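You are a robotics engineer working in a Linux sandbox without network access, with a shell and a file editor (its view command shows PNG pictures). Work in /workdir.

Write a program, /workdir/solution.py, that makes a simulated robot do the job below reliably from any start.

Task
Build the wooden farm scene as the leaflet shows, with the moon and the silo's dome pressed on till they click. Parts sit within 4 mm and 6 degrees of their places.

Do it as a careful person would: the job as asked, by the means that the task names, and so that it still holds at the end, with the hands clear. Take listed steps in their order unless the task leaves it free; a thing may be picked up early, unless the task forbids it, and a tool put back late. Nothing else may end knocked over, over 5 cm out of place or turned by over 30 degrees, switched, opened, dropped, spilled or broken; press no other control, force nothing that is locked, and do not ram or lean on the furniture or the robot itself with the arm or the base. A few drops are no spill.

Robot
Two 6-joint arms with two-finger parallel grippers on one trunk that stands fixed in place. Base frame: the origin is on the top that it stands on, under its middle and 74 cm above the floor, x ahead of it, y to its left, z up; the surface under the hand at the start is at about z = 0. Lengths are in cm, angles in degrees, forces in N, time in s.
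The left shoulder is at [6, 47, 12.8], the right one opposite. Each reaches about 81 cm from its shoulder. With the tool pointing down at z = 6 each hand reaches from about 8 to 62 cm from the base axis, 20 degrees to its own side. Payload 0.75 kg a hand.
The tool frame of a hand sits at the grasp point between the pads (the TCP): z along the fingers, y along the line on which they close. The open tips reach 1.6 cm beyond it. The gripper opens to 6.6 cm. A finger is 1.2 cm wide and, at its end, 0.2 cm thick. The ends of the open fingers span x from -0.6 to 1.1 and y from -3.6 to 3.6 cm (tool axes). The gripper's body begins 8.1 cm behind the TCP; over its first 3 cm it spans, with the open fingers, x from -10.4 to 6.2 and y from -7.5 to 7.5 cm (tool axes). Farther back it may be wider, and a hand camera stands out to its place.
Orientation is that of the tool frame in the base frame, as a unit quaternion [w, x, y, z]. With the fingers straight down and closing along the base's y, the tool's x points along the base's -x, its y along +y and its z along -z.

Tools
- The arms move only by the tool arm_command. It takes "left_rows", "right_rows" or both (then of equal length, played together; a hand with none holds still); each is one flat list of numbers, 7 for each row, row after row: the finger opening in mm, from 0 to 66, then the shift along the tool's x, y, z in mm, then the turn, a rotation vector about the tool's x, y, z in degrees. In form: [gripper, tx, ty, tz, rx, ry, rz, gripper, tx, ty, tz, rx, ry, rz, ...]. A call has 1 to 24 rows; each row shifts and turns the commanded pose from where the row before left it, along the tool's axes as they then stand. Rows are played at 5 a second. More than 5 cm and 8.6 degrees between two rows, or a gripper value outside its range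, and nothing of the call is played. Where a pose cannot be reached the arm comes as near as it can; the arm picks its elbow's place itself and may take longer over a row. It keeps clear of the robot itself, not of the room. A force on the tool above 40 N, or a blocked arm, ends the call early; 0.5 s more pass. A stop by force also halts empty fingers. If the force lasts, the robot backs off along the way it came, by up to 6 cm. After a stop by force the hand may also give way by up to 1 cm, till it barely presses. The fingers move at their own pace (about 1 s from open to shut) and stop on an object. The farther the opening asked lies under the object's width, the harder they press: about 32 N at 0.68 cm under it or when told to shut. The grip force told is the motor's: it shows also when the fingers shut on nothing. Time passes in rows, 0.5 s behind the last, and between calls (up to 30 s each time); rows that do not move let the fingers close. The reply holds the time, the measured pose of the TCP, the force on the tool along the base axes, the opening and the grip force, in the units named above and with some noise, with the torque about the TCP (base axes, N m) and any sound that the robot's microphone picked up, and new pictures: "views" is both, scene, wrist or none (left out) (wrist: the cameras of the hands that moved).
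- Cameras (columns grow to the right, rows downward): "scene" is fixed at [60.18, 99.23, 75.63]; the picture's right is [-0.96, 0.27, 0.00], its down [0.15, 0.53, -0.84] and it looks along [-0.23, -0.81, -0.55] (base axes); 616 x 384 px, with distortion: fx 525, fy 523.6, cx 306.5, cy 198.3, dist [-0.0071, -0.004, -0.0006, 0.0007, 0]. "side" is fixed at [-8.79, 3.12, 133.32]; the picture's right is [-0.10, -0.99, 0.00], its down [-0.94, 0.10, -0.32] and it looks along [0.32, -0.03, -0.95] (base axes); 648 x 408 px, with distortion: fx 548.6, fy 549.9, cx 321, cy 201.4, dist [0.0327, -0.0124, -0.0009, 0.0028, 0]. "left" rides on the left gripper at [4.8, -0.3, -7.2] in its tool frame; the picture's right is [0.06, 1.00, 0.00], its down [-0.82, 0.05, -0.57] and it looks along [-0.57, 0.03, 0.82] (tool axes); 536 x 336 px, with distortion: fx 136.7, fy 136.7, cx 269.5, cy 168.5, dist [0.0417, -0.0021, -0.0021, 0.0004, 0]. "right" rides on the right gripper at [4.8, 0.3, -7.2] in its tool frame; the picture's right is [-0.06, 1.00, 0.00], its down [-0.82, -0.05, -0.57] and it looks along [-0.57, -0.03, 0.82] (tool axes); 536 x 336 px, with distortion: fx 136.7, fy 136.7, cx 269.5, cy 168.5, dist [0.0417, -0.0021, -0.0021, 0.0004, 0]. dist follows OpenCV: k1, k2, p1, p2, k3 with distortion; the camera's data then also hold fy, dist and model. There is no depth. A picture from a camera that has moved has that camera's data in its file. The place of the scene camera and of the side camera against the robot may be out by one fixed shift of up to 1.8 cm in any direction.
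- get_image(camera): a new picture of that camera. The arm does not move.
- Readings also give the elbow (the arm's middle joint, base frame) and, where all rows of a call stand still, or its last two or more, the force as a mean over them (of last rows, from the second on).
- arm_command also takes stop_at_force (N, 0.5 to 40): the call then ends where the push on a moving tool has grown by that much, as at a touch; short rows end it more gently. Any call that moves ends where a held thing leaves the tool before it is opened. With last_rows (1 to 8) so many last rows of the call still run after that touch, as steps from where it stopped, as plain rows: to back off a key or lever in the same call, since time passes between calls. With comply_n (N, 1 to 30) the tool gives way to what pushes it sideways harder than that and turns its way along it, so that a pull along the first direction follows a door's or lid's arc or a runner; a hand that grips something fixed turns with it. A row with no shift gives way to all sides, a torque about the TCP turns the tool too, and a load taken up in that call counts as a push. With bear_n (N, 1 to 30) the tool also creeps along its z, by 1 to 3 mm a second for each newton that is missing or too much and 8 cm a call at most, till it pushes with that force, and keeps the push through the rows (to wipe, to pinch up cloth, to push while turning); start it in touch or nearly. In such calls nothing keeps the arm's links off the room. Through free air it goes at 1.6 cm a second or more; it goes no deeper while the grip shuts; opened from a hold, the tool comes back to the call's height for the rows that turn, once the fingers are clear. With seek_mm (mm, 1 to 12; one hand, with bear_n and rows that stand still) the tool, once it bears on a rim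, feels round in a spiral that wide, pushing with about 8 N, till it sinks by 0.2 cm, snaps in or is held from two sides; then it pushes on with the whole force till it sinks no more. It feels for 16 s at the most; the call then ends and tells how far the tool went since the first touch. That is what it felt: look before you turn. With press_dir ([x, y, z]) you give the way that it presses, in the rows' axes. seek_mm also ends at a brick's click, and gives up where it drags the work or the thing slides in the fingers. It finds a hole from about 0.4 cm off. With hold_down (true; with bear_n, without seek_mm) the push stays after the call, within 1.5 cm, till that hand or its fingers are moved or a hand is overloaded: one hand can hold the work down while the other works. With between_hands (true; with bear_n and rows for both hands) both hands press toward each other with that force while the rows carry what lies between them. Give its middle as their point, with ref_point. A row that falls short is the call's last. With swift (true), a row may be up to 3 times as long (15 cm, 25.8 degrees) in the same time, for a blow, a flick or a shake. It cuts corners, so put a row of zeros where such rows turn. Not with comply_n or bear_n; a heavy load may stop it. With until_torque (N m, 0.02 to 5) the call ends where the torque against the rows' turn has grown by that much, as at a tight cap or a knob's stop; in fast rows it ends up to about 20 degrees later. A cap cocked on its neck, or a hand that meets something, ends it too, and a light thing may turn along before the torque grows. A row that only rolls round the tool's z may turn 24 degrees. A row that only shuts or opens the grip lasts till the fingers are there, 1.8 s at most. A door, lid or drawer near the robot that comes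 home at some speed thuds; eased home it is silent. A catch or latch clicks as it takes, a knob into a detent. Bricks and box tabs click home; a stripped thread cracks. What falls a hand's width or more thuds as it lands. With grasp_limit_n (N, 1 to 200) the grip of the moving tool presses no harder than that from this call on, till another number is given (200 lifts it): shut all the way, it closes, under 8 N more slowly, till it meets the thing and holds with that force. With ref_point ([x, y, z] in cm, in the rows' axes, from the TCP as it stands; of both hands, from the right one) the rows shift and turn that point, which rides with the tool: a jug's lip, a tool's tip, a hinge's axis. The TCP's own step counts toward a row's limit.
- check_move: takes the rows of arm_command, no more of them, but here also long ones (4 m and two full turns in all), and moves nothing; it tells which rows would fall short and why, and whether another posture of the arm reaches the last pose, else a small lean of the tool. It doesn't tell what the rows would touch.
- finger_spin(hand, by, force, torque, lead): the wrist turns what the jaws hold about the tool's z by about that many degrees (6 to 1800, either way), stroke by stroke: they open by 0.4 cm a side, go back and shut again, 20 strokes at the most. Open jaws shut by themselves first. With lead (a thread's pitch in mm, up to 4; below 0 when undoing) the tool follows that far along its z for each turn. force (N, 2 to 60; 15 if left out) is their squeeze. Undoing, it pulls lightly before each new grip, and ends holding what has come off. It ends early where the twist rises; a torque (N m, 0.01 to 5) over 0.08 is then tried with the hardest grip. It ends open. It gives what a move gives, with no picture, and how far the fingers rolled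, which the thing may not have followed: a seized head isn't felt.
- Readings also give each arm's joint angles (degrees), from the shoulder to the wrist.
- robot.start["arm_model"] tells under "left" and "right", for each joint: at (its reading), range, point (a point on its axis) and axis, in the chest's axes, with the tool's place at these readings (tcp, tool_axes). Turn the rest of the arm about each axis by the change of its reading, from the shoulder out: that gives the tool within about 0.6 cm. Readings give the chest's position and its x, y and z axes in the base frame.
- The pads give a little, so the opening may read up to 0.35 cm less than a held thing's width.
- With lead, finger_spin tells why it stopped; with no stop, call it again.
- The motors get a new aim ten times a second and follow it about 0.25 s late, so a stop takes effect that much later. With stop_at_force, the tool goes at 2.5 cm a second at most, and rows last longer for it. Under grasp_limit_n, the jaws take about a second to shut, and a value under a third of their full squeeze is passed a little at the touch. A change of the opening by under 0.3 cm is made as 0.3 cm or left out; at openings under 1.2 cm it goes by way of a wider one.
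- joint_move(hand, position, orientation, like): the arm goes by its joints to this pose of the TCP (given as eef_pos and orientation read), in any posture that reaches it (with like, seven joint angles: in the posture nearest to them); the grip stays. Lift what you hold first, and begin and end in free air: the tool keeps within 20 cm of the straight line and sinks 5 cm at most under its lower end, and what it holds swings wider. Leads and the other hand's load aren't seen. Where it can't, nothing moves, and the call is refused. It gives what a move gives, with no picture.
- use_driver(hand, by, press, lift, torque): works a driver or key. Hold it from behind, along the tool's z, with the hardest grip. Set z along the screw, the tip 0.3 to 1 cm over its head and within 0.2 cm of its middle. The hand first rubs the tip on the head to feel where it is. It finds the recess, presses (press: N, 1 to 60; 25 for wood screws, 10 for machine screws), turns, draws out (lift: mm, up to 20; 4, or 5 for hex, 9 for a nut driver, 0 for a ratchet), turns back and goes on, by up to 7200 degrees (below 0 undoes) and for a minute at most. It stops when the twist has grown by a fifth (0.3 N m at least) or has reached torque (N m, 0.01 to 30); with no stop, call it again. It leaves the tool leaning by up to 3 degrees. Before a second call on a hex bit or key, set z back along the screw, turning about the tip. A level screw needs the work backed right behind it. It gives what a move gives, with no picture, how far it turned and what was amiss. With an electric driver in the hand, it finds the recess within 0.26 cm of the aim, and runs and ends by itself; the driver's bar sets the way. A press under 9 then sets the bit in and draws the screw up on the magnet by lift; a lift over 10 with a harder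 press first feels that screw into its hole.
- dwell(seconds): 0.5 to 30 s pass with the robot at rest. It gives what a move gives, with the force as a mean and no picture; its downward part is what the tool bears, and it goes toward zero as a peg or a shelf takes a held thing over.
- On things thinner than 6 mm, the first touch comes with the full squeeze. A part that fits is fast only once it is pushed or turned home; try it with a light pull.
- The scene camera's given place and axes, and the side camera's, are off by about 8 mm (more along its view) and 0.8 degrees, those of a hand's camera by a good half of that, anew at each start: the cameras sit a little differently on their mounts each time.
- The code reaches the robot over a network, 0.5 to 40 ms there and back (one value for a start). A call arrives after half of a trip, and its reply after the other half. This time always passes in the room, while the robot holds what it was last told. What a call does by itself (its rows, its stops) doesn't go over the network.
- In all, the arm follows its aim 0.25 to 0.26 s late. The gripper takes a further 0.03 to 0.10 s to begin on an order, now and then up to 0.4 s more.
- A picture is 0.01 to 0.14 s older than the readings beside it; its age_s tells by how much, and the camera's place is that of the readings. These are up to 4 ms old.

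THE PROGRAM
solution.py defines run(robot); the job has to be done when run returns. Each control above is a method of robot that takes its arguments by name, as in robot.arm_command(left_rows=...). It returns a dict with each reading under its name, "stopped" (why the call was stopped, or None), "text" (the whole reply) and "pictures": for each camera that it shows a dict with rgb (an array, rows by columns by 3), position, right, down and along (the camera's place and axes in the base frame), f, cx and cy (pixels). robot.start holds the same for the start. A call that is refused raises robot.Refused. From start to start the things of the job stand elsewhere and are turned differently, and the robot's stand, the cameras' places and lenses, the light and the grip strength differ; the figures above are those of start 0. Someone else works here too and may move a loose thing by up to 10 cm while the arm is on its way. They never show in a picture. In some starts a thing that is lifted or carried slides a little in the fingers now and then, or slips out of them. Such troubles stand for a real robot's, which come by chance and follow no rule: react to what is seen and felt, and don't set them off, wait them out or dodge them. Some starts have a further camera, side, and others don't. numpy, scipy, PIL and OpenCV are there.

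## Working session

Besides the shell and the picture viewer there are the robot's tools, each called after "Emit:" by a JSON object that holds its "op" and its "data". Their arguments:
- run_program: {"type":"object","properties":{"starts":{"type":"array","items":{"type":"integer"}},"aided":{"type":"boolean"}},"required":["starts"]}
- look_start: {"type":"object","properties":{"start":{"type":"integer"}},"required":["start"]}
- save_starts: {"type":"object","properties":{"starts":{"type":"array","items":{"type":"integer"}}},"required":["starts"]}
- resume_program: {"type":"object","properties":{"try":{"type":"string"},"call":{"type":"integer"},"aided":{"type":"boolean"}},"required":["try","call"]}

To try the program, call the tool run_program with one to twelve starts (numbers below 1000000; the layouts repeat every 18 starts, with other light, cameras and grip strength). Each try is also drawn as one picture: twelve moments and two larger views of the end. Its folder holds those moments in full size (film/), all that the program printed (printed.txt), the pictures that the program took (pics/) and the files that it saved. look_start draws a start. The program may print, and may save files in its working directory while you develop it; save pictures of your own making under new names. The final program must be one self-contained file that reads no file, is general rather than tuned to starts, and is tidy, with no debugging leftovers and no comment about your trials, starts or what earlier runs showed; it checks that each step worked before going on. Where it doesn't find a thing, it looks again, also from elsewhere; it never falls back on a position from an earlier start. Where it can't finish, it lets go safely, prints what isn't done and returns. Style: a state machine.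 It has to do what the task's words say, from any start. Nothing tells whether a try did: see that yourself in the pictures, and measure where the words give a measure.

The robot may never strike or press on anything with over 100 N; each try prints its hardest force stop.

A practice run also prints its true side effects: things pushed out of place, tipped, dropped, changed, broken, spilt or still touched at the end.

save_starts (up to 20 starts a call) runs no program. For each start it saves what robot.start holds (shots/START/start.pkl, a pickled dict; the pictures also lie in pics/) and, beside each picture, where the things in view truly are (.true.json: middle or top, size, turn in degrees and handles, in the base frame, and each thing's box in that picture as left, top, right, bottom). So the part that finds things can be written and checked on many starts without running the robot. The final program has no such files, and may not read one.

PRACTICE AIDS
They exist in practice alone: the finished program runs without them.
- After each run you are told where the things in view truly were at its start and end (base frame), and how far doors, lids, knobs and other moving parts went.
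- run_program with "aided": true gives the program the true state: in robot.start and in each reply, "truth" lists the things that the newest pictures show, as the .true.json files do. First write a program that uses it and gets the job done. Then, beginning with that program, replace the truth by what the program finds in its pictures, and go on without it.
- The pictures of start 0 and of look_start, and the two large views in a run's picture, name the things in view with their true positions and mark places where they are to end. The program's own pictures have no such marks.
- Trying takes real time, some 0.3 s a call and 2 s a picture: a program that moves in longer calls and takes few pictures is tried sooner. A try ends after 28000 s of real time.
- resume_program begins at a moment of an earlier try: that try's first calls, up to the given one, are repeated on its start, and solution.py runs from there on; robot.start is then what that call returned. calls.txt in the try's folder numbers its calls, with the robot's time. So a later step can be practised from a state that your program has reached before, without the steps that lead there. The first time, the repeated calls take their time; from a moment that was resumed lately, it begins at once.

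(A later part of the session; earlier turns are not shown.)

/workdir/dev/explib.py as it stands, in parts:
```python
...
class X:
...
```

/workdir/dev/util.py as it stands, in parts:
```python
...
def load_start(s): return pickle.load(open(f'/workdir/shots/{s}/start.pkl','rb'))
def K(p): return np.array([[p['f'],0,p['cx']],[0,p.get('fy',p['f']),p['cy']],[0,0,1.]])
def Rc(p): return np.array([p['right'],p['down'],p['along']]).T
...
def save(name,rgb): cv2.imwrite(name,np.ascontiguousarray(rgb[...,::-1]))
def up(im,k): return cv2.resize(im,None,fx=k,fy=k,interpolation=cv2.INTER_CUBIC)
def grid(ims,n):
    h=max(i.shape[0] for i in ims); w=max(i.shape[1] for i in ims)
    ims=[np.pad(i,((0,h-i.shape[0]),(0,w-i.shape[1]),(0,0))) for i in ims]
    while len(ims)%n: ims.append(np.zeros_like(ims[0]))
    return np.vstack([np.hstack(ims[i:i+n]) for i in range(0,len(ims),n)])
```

View /tmp/a.png

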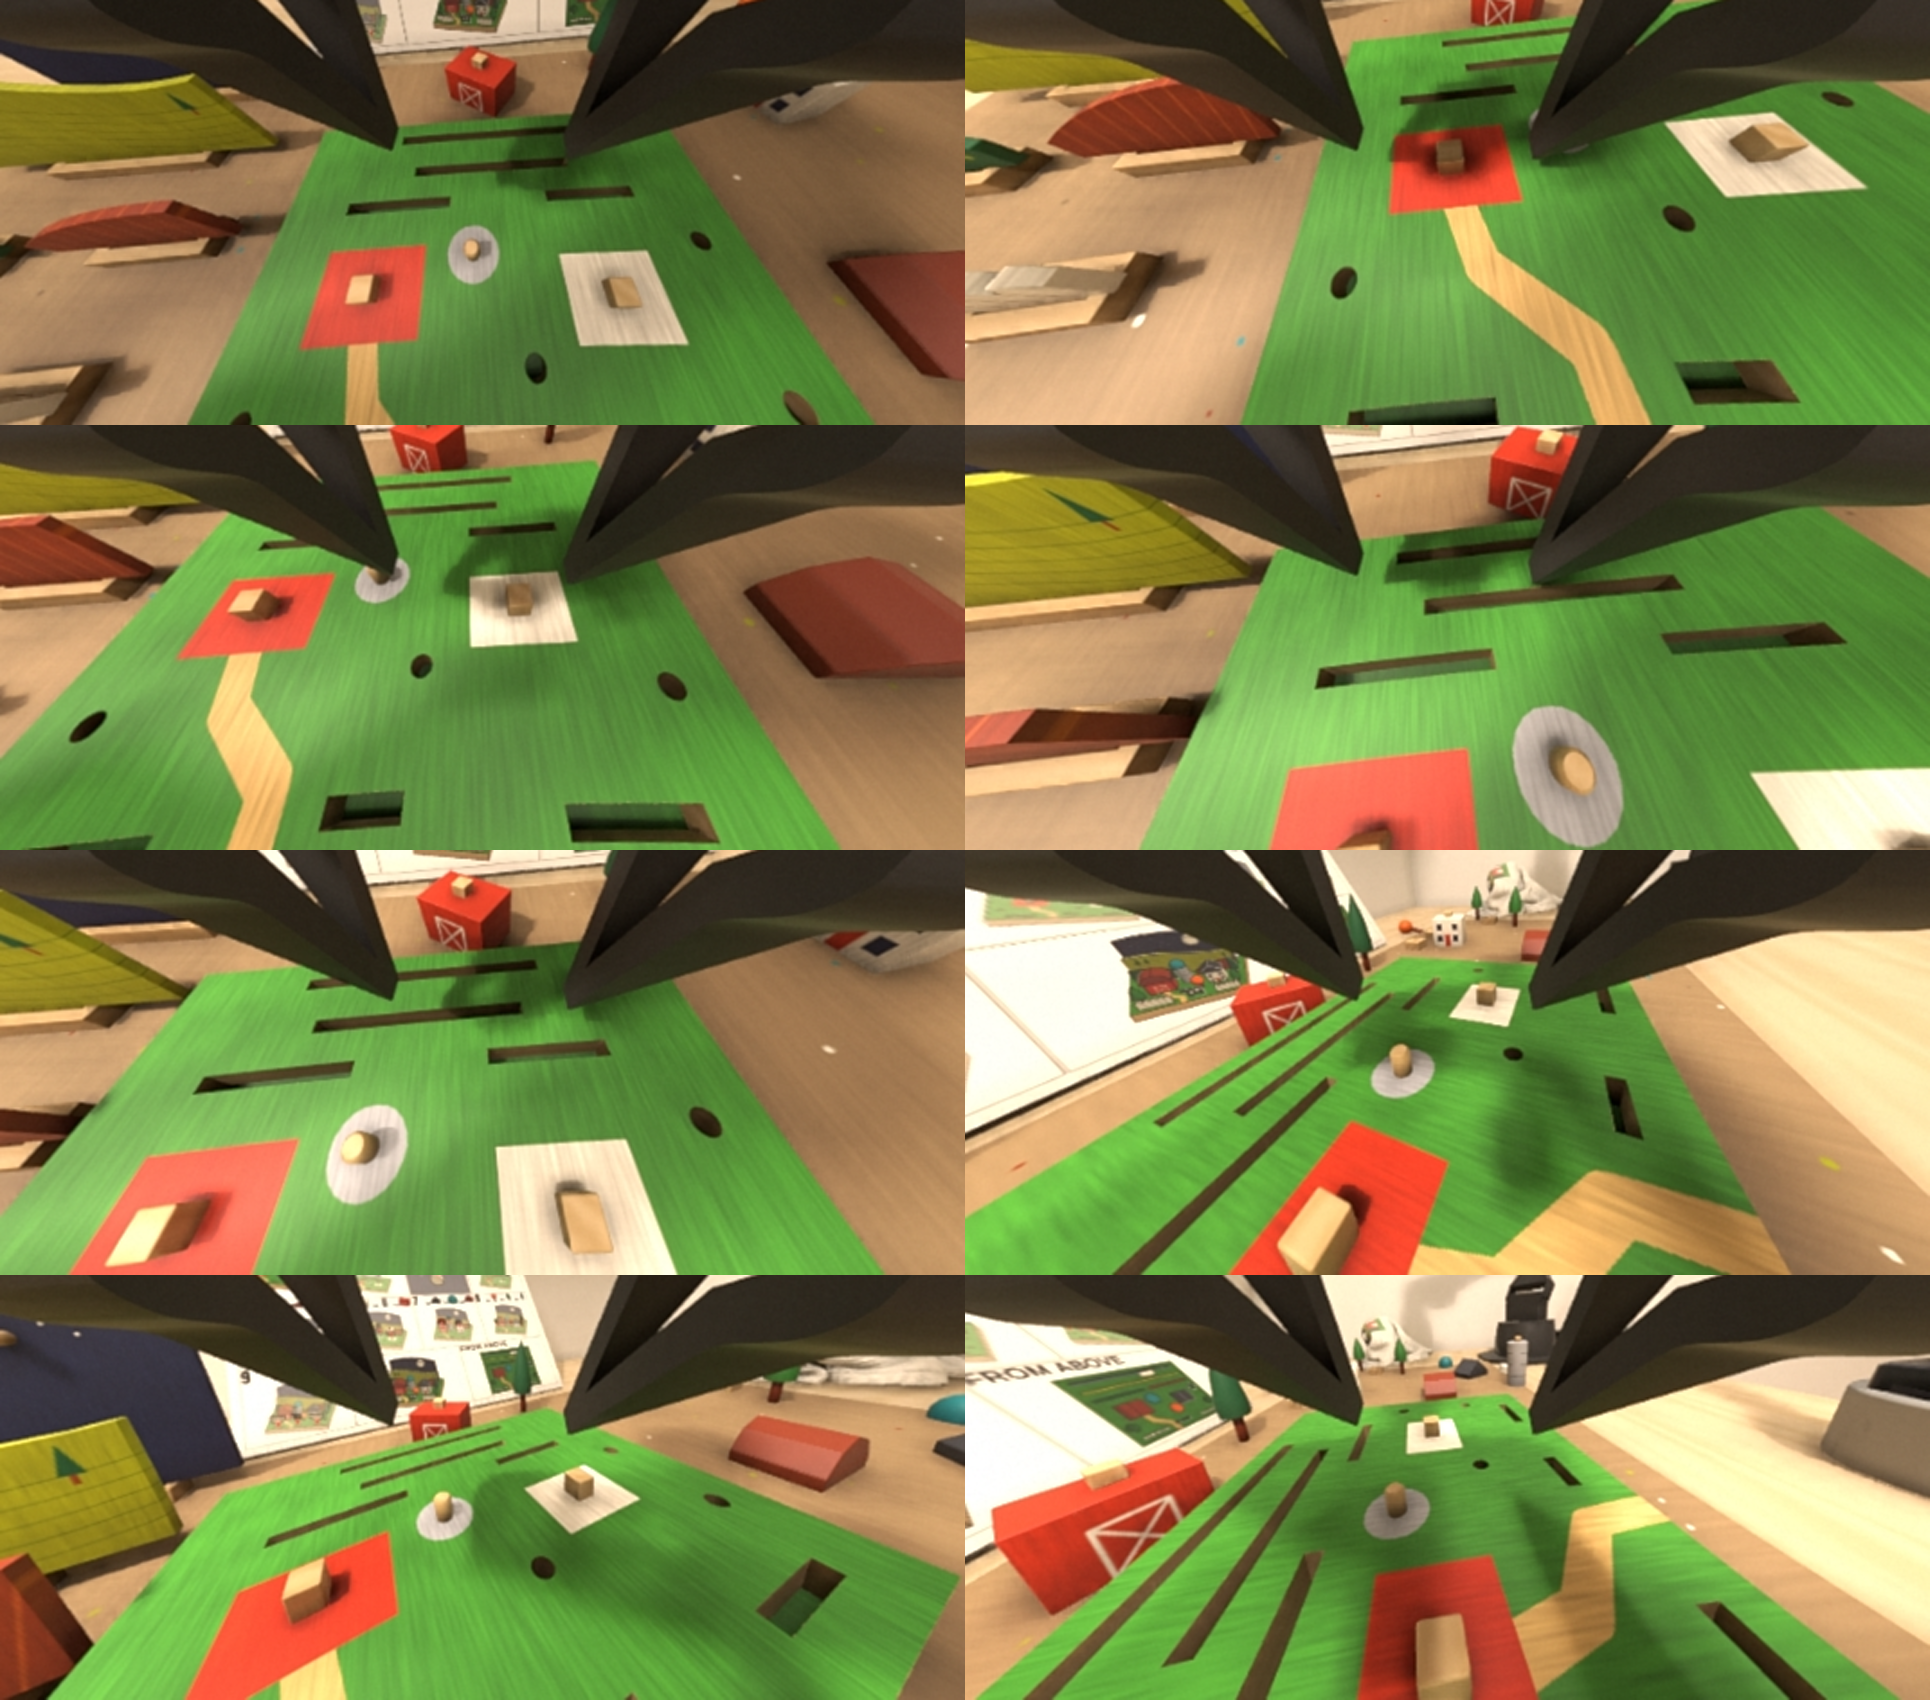

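View /tmp/b.png

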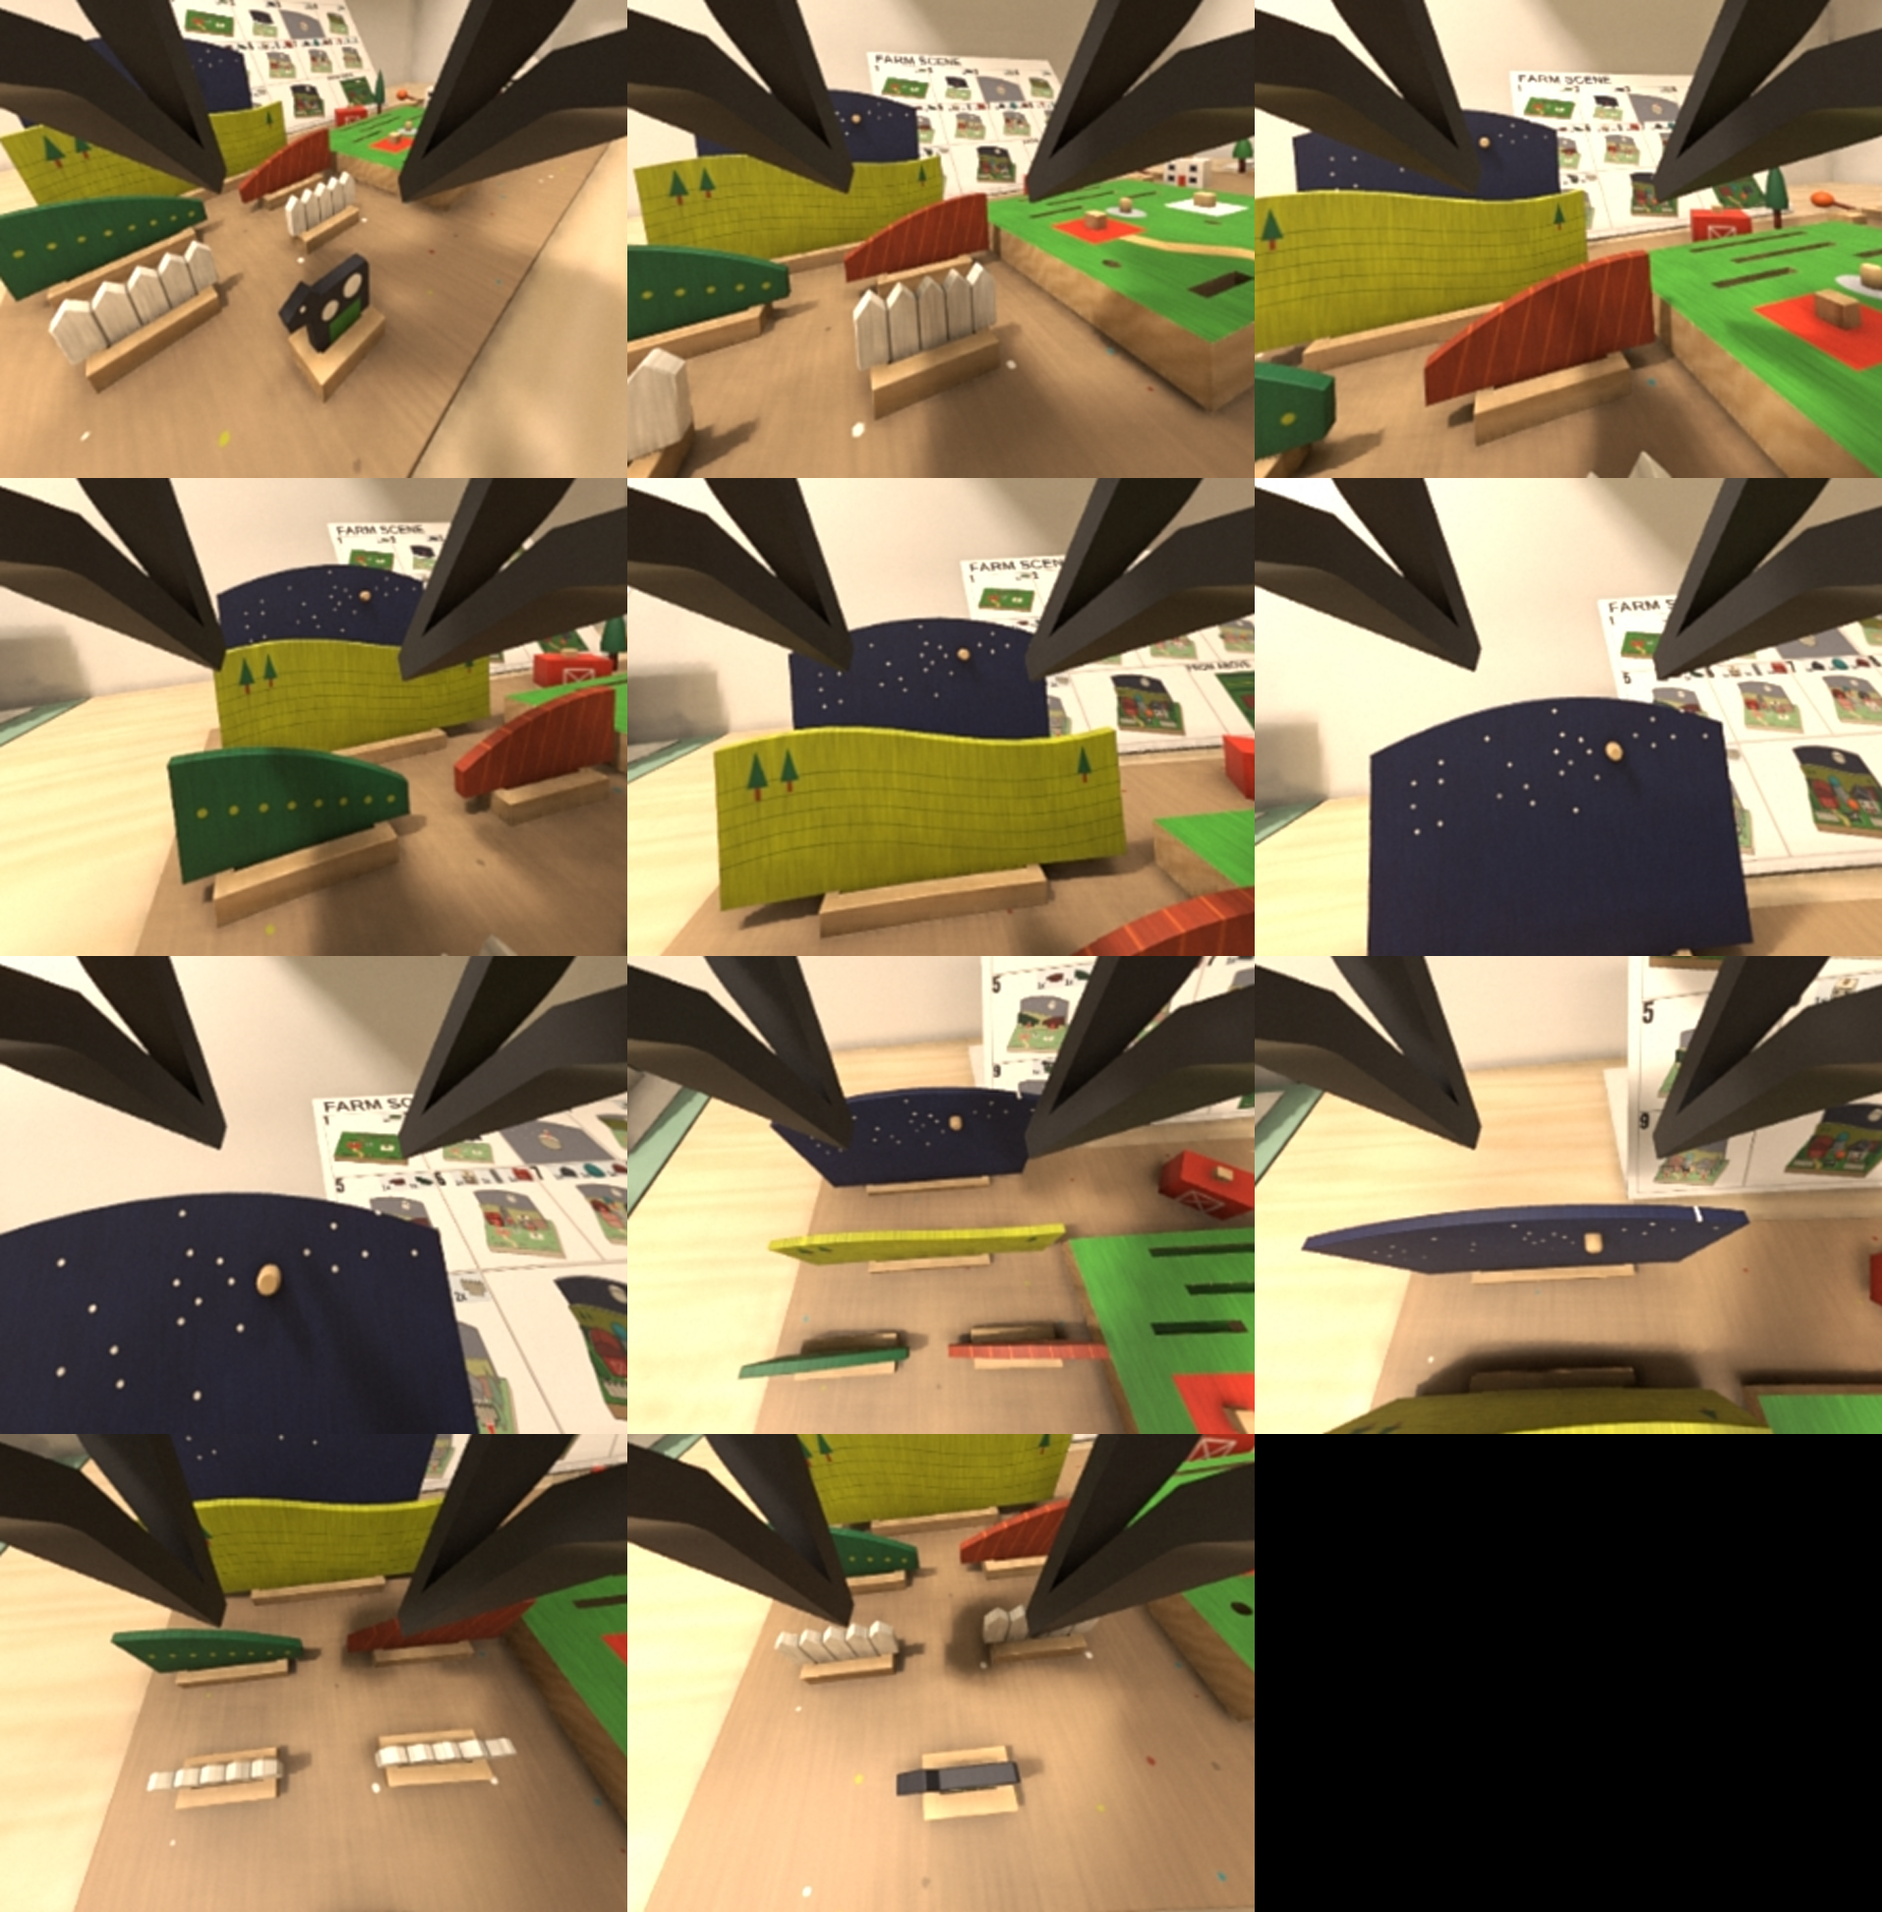

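```bash
cd /workdir/dev; python3 -c "
from util import *
L=pickle.load(open('/workdir/runs/003_start0/log.pkl','rb'))
ims=[(255*(l['pictures'][l['cam']]['rgb'][::-1,::-1]/255)**.6).astype('u1') for l in L if l['tag'] in('hand','fing')]
save('/tmp/a.png',grid([i for i in ims],3))
L=pickle.load(open('/workdir/runs/003_start3/log.pkl','rb'))
ims=[]
for k,l in enumerate(L[1:]):
    i=up(l['pictures'][l['cam']]['rgb'][::-1,::-1][150:310,180:360],1.7); cv2.putText(i,str(k+1),(5,20),0,.7,(255,255,0),2); ims.append(i)
save('/tmp/b.png',grid(ims[:24],6))
"
```

```text
(no output)
```

View /tmp/a.png

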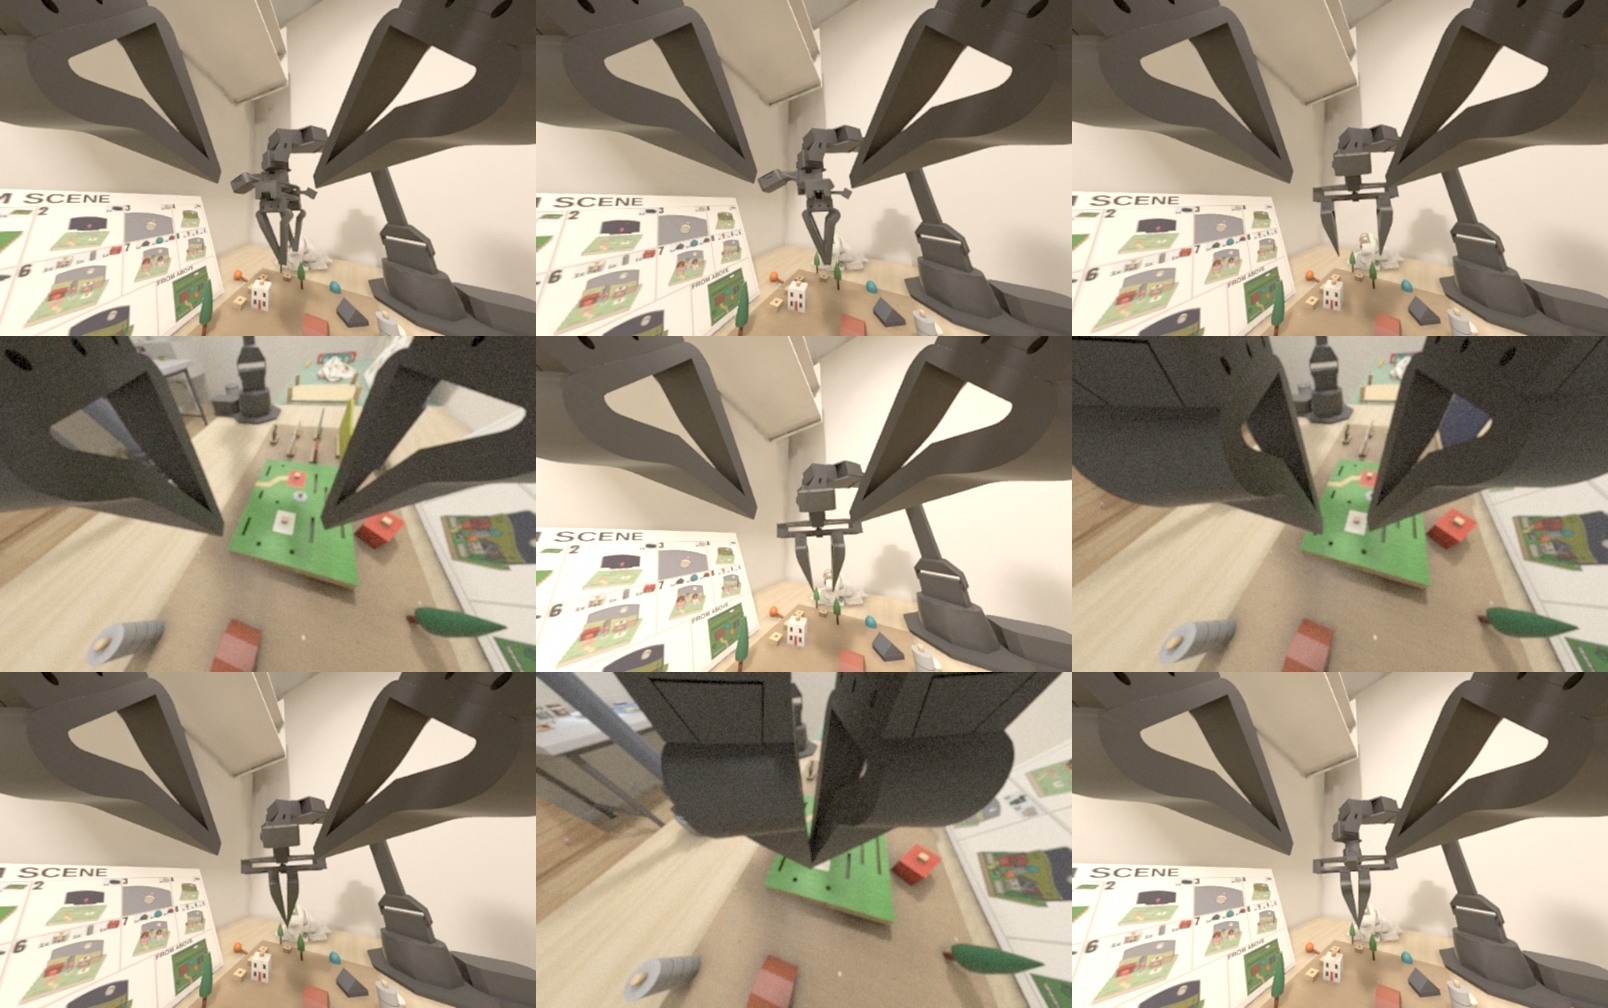

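View /tmp/b.png

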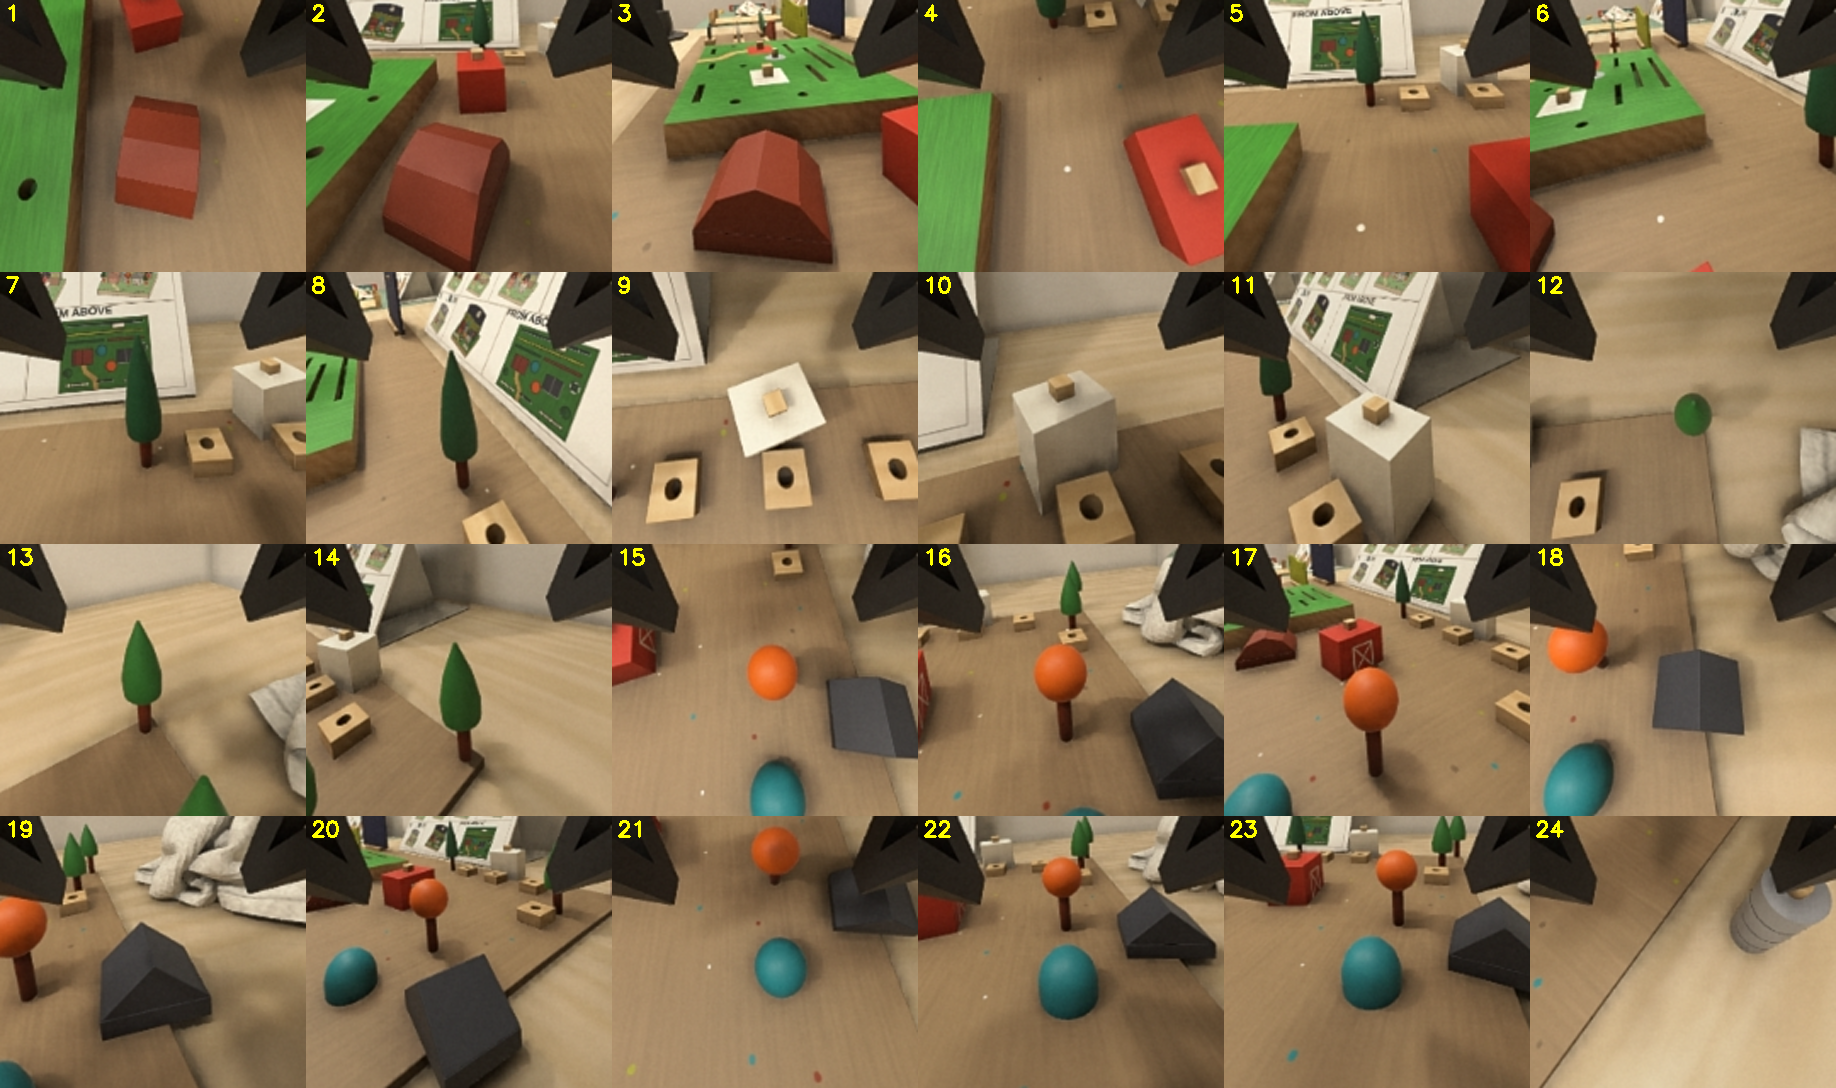

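```bash
cd /workdir/dev
cat > r1.py <<'EOF'
from util import *
p=load_start(8)['pictures']['right']; p=load_start(2)['pictures']['right']
im=p['rgb'].astype(float); g=((im[...,1]>im[...,0]*1.15)&(im[...,1]>60)).astype('u1')
cs,_=cv2.findContours(g,0,1); c=max(cs,key=cv2.contourArea)
n,lab,st,_=cv2.connectedComponentsWithStats(g); pts=np.argwhere(lab==1+np.argmax(st[1:,4]))[:,::-1].astype(float)
x=cv2.undistortPoints(pts.reshape(-1,1,2),K(p),p['dist']).reshape(-1,2).astype('f4')
h=cv2.convexHull(x*1000); q=cv2.approxPolyN(h,4).reshape(-1,2)/1000
w=(np.c_[q,np.ones(4)]@Rc(p).T); w=w/-w[:,2:]; w-=w.mean(0)
obj=np.array([[-12*np.sign(a[1]),9.2*np.sign(a[0]),0] for a in w])
ok,r,t=cv2.solvePnP(obj,q.astype(float),np.eye(3),None,flags=cv2.SOLVEPNP_IPPE)
S=40; X,Y=np.meshgrid(np.arange(-13,13,1/S),np.arange(10,-10,-1/S))
uv=cv2.projectPoints(np.c_[X.ravel(),Y.ravel(),0*X.ravel()],r,t,K(p),p['dist'])[0].reshape(*X.shape,2).astype('f4')
o=cv2.remap(p['rgb'],uv,None,cv2.INTER_CUBIC)
o[::S*2]=o[::S*2]//2+120;o[:,S::S*2]=o[:,S::S*2]//2+120
save('/tmp/a.png',o)
EOF
python3 r1.py
```

```text
(no output)
```

View /tmp/a.png

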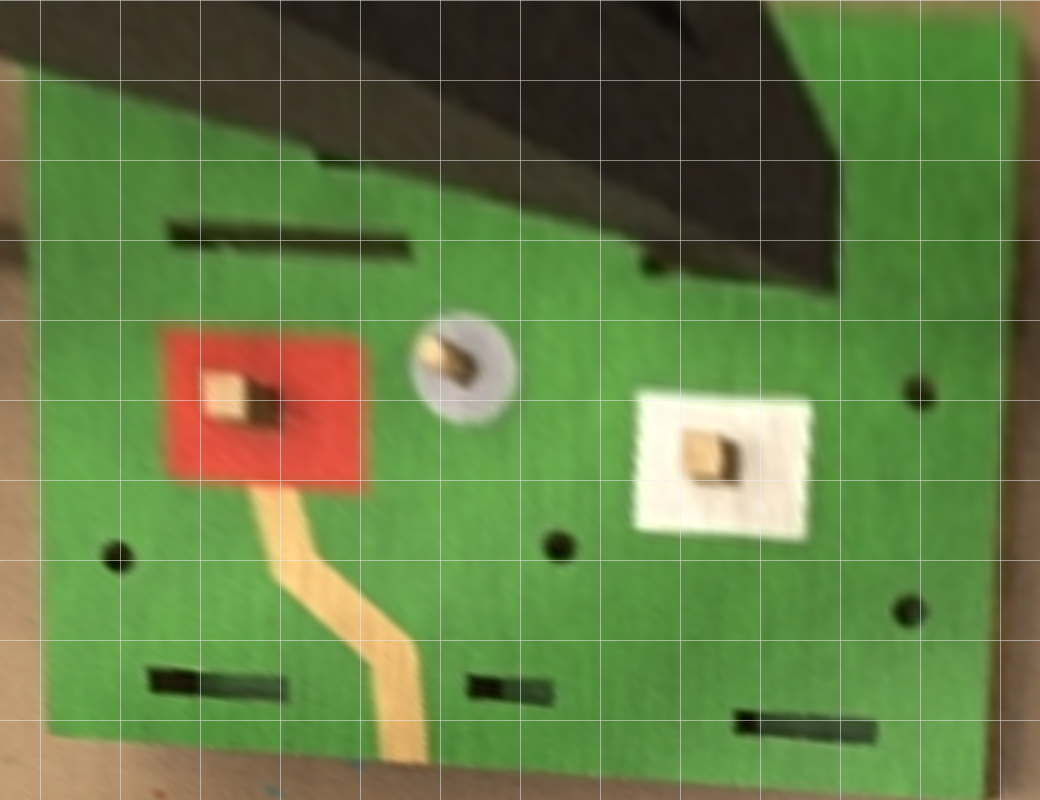

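```bash
mkdir -p /workdir/dev/src; cd /workdir/dev; cat > src/a_base.py <<'EOF'
"""Builds the wooden farm scene. Lengths are in cm; poses are 4 x 4 matrices."""
import itertools

import cv2
import numpy as np
from scipy.spatial import ConvexHull

HANDS = ("left", "right")
OTHER = {"left": "right", "right": "left"}
EX, EY, EZ = np.eye(3)
DEG = np.pi / 180


# ---------------------------------------------------------------- poses

def rot(vector):
    return cv2.Rodrigues(np.array(vector, float))[0]


def rotvec(R):
    v = np.array([R[2, 1] - R[1, 2], R[0, 2] - R[2, 0], R[1, 0] - R[0, 1]]) / 2
    sin, cos = norm(v), (R[0, 0] + R[1, 1] + R[2, 2] - 1) / 2
    if sin > 1e-6:
        return v * np.arctan2(sin, cos) / sin
    return v if cos > 0 else cv2.Rodrigues(np.array(R[:3, :3]))[0].ravel()


def pose(R=None, p=(0, 0, 0)):
    T = np.eye(4)
    if R is not None:
        T[:3, :3] = R[:3, :3]
    T[:3, 3] = p
    return T


def shift(x=0, y=0, z=0):
    return pose(p=(x, y, z))


def turn(axis, degrees):
    return pose(rot(np.asarray(axis) * degrees * DEG))


def inv(T):
    return pose(T[:3, :3].T, -T[:3, :3].T @ T[:3, 3])


def apply(T, points):
    return np.asarray(points) @ T[:3, :3].T + T[:3, 3]


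def nudge(T, d):
    """T shifted by d[:3] and turned about its own origin by d[3:], in the outer axes."""
    return pose(rot(d[3:]) @ T[:3, :3], T[:3, 3] + d[:3])


def gap(A, B):
    """The d for which nudge(B, d) is A."""
    return np.concatenate([A[:3, 3] - B[:3, 3], rotvec(A[:3, :3] @ B[:3, :3].T)])


def norm(v):
    v = np.asarray(v, float)
    return np.sqrt((v * v).sum(-1))


def unit(v):
    return np.asarray(v) / (norm(v)[..., None] + 1e-12)


def yaw_of(T):
    return np.arctan2(T[1, 0] - T[0, 1], T[0, 0] + T[1, 1]) / DEG


def tilt_of(T):
    return np.arccos(np.clip(T[2, 2], -1, 1)) / DEG


def wrap(degrees, period=360):
    return (degrees + period / 2) % period - period / 2


def quat_pose(q, p):
    w, x, y, z = unit(q)
    return pose(np.array([[1 - 2 * (y * y + z * z), 2 * (x * y - w * z), 2 * (x * z + w * y)],
                          [2 * (x * y + w * z), 1 - 2 * (x * x + z * z), 2 * (y * z - w * x)],
                          [2 * (x * z - w * y), 2 * (y * z + w * x), 1 - 2 * (x * x + y * y)]]), p)


# ---------------------------------------------------------------- shapes

class Solid:
    """A convex body, used to find what is hidden and what would collide."""

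    def __init__(self, corners):
        hull = ConvexHull(corners)
        planes = np.unique(hull.equations.round(5), axis=0)
        self.corners = np.asarray(corners, float)[hull.vertices]
        self.normals, self.offsets = planes[:, :3], planes[:, 3]
        self.low, self.high = self.corners.min(0), self.corners.max(0)
        self.centre = (self.low + self.high) / 2
        self.radius = norm(self.corners - self.centre).max()

    def distance(self, points):
        beyond = norm(np.maximum(np.maximum(self.low - points, points - self.high), 0))
        facing = (points @ self.normals.T + self.offsets).max(1)
        return np.where(beyond > 0, np.maximum(beyond, facing), facing)

    def entry(self, eye, rays, grow=0.0):
        """The share of each ray after which it enters the body; inf where it misses."""
        first = np.full(len(rays), np.inf)
        to = self.centre - eye
        near = np.flatnonzero(to @ to - (rays @ to) ** 2 / (rays * rays).sum(1) < (self.radius + 2 * grow + 0.1) ** 2)
        if len(near):
            rate = rays[near] @ self.normals.T + 1e-12
            t = (grow - self.normals @ eye - self.offsets) / rate
            enter = np.where(rate < 0, t, 0).max(1).clip(0)
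            leave = np.where(rate > 0, t, np.inf).min(1)
            first[near] = np.where(enter < leave, enter, np.inf)
        return first


class Shape:
    """A rigid thing: convex solids, and the edges that a camera can see on it."""

    def __init__(self):
        self.solids, self.edges, self.faces, self.patches = [], [], [], []

    def loft(self, rings, colour, frame=np.eye(4), top=None):
        """Adds a body through rings of points, anticlockwise about the way in which they are stacked."""
        rings = apply(frame, np.asarray(rings, float))
        levels, n = rings.shape[:2]
        points = rings.reshape(-1, 3)
        faces = [list(range(n))[::-1], list(range((levels - 1) * n, levels * n))]
        faces += [[k * n + i, k * n + (i + 1) % n, (k + 1) * n + (i + 1) % n, (k + 1) * n + i]
                  for k in range(levels - 1) for i in range(n)]
        sides = {}
        for number, face in enumerate(faces):
            corners = points[face]
            normal = unit(np.cross(corners, np.roll(corners, -1, 0)).sum(0))
            paint = top if number == 1 and top else colour
            self.faces.append((corners, normal, paint, len(self.solids)))
            for a, b in zip(face, face[1:] + face[:1]):
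                sides[a, b] = normal, paint
        self.edges += [(points[a], points[b], *sides[a, b], *sides[b, a], len(self.solids)) for a, b in sides if a < b]
        self.solids.append(Solid(points))
        return self

    def box(self, width, depth, foot, head, colour, at=(0, 0), top=None):
        return self.loft([[(*p, z) for p in rectangle(*at, width, depth)] for z in (foot, head)], colour, top=top)

    def slab(self, outline, depth, colour):
        """Adds a board whose front shows this anticlockwise outline in x and z."""
        return self.loft([[(x, y, z) for x, z in outline] for y in (depth / 2, -depth / 2)], colour)

    def lathe(self, profile, colour, frame=np.eye(4), sides=24):
        return self.loft([[(*p, z) for p in circle(0, 0, r, sides)] for r, z in profile], colour, frame)

    def paint(self, outline, frame, colour, ground, solid=0):
        """Adds a flat patch of colour, with an anticlockwise outline in the x and y of frame."""
        points = apply(frame, [(*p, 0) for p in outline])
        self.patches.append((inv(frame), np.float32(outline), colour))
        self.edges += [(a, b, frame[:3, 2], colour, frame[:3, 2], ground, solid)
                       for a, b in zip(points, np.roll(points, -1, 0))]
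        return self

    def done(self, pitch=0.15):
        """Spreads sample points along the edges, leaving out the seams between solids."""
        a, b, n1, c1, n2, c2, owner = (np.array(column) for column in zip(*self.edges))
        count = np.maximum(1, (norm(b - a) / pitch).astype(int))
        edge = np.repeat(np.arange(len(a)), count)
        share = np.concatenate([(np.arange(n) + 0.5) / n for n in count])
        points, along = a[edge] + (b - a)[edge] * share[:, None], unit(b - a)[edge]
        inward = np.stack([np.cross(n1[edge], along), np.cross(along, n2[edge])], 1)
        normals = np.stack([n1, n2], 1)[edge]
        keep = np.ones(len(points), bool)
        for (number, solid), side in itertools.product(enumerate(self.solids), (0, 1)):
            onward = points - 0.02 * inward[:, side] - 0.02 * normals[:, side]
            keep &= (owner[edge] == number) | (solid.distance(onward) > 0)
        self.points, self.along, self.inward, self.normals = points[keep], along[keep], inward[keep], normals[keep]
        self.edge, self.share = edge[keep], share[keep]
        self.length, self.owner = (norm(b - a) / count)[self.edge], owner[self.edge]
        self.colours = np.stack([c1, c2], 1)[self.edge]
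        self.marked = ((n1 * n2).sum(1) < 0.8)[self.edge] | (c1 != c2)[self.edge]
        self.corners = np.vstack([solid.corners for solid in self.solids])
        self.centre = (self.corners.min(0) + self.corners.max(0)) / 2
        self.radius = norm(self.corners - self.centre).max()
        self.height = self.corners[:, 2].max()
        return self


def rectangle(x, y, width, depth):
    return [(x + i * width / 2, y + j * depth / 2) for i, j in ((-1, -1), (1, -1), (1, 1), (-1, 1))]


def circle(x, y, radius, sides=24):
    radius *= 1 + (np.pi / sides) ** 2 / 4
    return [(x + radius * np.cos(a), y + radius * np.sin(a)) for a in np.arange(sides) * 2 * np.pi / sides]
EOF
cat > mfit.py <<'EOF'
import sys; sys.path.insert(0,'/workdir/dev/src')
from a_base import *
from util import *
class V:
    def __init__(s,p):
        s.p=p; s.rgb=p['rgb']; s.K=K(p); s.dist=np.array(p['dist'],float)
        u,_,vt=np.linalg.svd(Rc(p)); s.T0=pose(u@vt,p['position']); s.T=s.T0.copy()
        s.f=cv2.GaussianBlur(s.rgb.astype('f4'),(0,0),.5)
        g=cv2.GaussianBlur(s.f,(0,0),1); dark=((g.max(2)<85)&(g.max(2)-g.min(2)<32)&(g[...,2]<g[...,0]+6)).astype('u1')
        dark=cv2.morphologyEx(dark,cv2.MORPH_OPEN,np.ones((5,5)))
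        n,lab=cv2.connectedComponents(dark); ids=set(lab[-1])-{0}
        s.mask=cv2.dilate(np.isin(lab,list(ids)).astype('u1'),np.ones((11,11)))>0
        s.mask[:125]=False
    def px(s,P):
        x,y=P[:,0]/np.maximum(P[:,2],.1),P[:,1]/np.maximum(P[:,2],.1); k1,k2,p1,p2,k3=s.dist; r=np.minimum(x*x+y*y,8); g=1+r*(k1+r*(k2+r*k3))
        return np.c_[s.K[0,0]*(x*g+2*p1*x*y+p2*(r+2*x*x))+s.K[0,2],s.K[1,1]*(y*g+p1*(r+2*y*y)+2*p2*x*y)+s.K[1,2]]
def visible(v,sh,T,others=(),step=2):
    M=inv(v.T)@T; eye=inv(M)[:3,3]; rays=sh.points-eye
    fac=-(sh.normals*unit(rays)[:,None]).sum(2); front=fac>0
    i=np.flatnonzero((front[:,0]!=front[:,1])|(front.all(1)&sh.marked))
    uv=v.px(apply(M,sh.points[i])); h,w=v.mask.shape
    ok=(uv[:,0]>4)&(uv[:,0]<w-5)&(uv[:,1]>4)&(uv[:,1]<h-5)&(apply(M,sh.points[i])[:,2]>1); i,uv=i[ok],uv[ok]
    ok=~v.mask[uv[:,1].astype(int),uv[:,0].astype(int)]
    for k,so in enumerate(sh.solids): ok&=(sh.owner[i]==k)|(so.entry(eye,rays[i],-.005)>.995)
    for s2,T2 in others:
        N=inv(T2)@T
        for so in s2.solids: ok&=so.entry(apply(N,eye),rays[i]@N[:3,:3].T,.05)>.98
    i,uv=i[ok],uv[ok]
    d=(v.px(apply(M,sh.points[i]+.01*sh.along[i]))-uv)/.01
    c=np.floor(np.cumsum(norm(d)*sh.length[i])/step); ok=np.diff(c,prepend=0)>0
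    return i[ok],uv[ok],unit(d[ok])
def match(v,uv,t,L):
    n=np.c_[-t[:,1],t[:,0]]; s=np.arange(-L-1.5,L+1.6,.5)
    pr=sum(cv2.remap(v.f,(uv[:,None]+s[None,:,None]*n[:,None]+k*t[:,None]).astype('f4'),None,cv2.INTER_CUBIC,borderMode=cv2.BORDER_REPLICATE) for k in(-.8,0,.8))/3
    g=norm(pr[:,3:]-pr[:,:-3]); s=(s[3:]+s[:-3])/2
    pk=(g[:,1:-1]>=g[:,2:])&(g[:,1:-1]>g[:,:-2])
    sc=np.sqrt(g[:,1:-1])*pk*np.exp(-.5*(s[1:-1]/L)**2); j=sc.argmax(1)+1; r=np.arange(len(j))
    a,b,c=g[r,j-1],g[r,j],g[r,j+1]
    off=s[j]+.25*np.clip((a-c)/(a-2*b+c-1e-6),-1,1)
    return uv+n*off[:,None],n,np.clip((b-6)/30,0,1)*(sc.max(1)>0)
def fit(views,build,par,free,Ls=(4,3,2,1.5,1.5),cams=True,prior=.5,verbose=False):
    """build(par)-> list of (shape,T,use)"""
    par=dict(par); p0=dict(par)
    for L in Ls:
        objs=build(par); pert=[build({**par,k:par[k]+1e-3}) for k in free]
        def pts(o,o0,i):
            a=np.array([e[0] for e in o[0].edges]);b=np.array([e[1] for e in o[0].edges]); e=o0[0].edge[i]
            return apply(o[1],a[e]+(b-a)[e]*o0[0].share[i][:,None])
        dP=[[ (pts(pp[k],o,slice(None))-apply(o[1],o[0].points))/1e-3 for pp in pert] if o[2] else None for k,o in enumerate(objs)]
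        nv=6*len(views); Js=[];rs=[];ws=[]
        for m,v in enumerate(views):
            v.dbg=[]
            for k,(sh,T,use) in enumerate(objs):
                if not use: continue
                i,uv,t=visible(v,sh,T,[(o[0],o[1]) for j,o in enumerate(objs) if j!=k])
                if len(i)<1: continue
                z,n,w=match(v,uv,t,L); W=apply(T,sh.points[i]); Ti=inv(v.T)
                G=np.stack([((v.px(apply(Ti,W+1e-3*e))-uv)*n).sum(1)/1e-3 for e in np.eye(3)],1)
                J=np.zeros((len(i),nv+len(free)))
                J[:,6*m:6*m+3]=-G; J[:,6*m+3:6*m+6]=-np.cross(W-v.T[:3,3],G)
                for f in range(len(free)): J[:,nv+f]=(G*dP[k][f][i]).sum(1)
                Js.append(J);rs.append(((z-uv)*n).sum(1));ws.append(w); v.dbg.append((uv,z,w))
        J=np.vstack(Js);r=np.concatenate(rs);w=np.concatenate(ws); x=np.zeros(J.shape[1])
        P=np.r_[np.tile([.3]*3+[100]*3,len(views))*(1 if cams else 1e12),[1/prior**2*(0.01 if 'yaw' in k else 1) for k in free]]; b0=np.r_[np.zeros(nv),[p0[k]-par[k] for k in free]]
        for it in range(6):
            c=max(.3,L*.6*.7**it); ww=w/(1+((r-J@x)/c)**2)**2/.5**2
            H=J.T@(J*ww[:,None])+np.diag(P); x=np.linalg.solve(H,J.T@(ww*r)+P*b0)
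        for m,v in enumerate(views): v.T=nudge(v.T,x[6*m:6*m+6])
        for f,k in enumerate(free): par[k]+=x[nv+f]
        e=np.abs(r-J@x)[w>.5]
    if verbose:
        sd=np.sqrt(np.diag(np.linalg.inv(H)))[nv:]
        print('n',len(e),'med',np.median(e).round(3),'inl',(e<.7).mean().round(2)); print(' '.join(f'{k}={par[k]:.3f}({s*1000:.0f})' for k,s in zip(free,sd)))
    return par,(w*(np.abs(r-J@x)<.7)).mean()
def draw(v,k=3,crop=True):
    im=up(v.rgb,k).copy(); U=[]
    for uv,z,w in v.dbg:
        U.append(uv)
        for a,b,c in zip(uv,z,w): cv2.circle(im,tuple(np.round((a+.5)*k-.5).astype(int)),1,(0,255,255) if c>.3 and norm(a-b)<.7 else (255,0,255),-1)
    if crop and U:
        U=np.vstack(U); lo=np.maximum(U.min(0)-10,0).astype(int)*k; hi=(U.max(0)+10).astype(int)*k; im=im[lo[1]:hi[1],lo[0]:hi[0]]
    return im[::-1,::-1]
EOF
python3 -c "
from util import *
p=load_start(3)['pictures']['side']
S=40; X,Y=np.meshgrid(np.arange(-15,15,1/S),np.arange(12,-12,-1/S))
W=np.c_[35+Y.ravel(),3-X.ravel(),0*X.ravel()+3.4]
uv=cv2.projectPoints((W-p['position'])@Rc(p),np.zeros(3),np.zeros(3),K(p),p['dist'])[0].reshape(*X.shape,2).astype('f4')
save('/tmp/a.png',cv2.resize(cv2.remap(p['rgb'],uv,None,cv2.INTER_CUBIC),None,fx=.5,fy=.5))
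"
```

```text
(no output)
```

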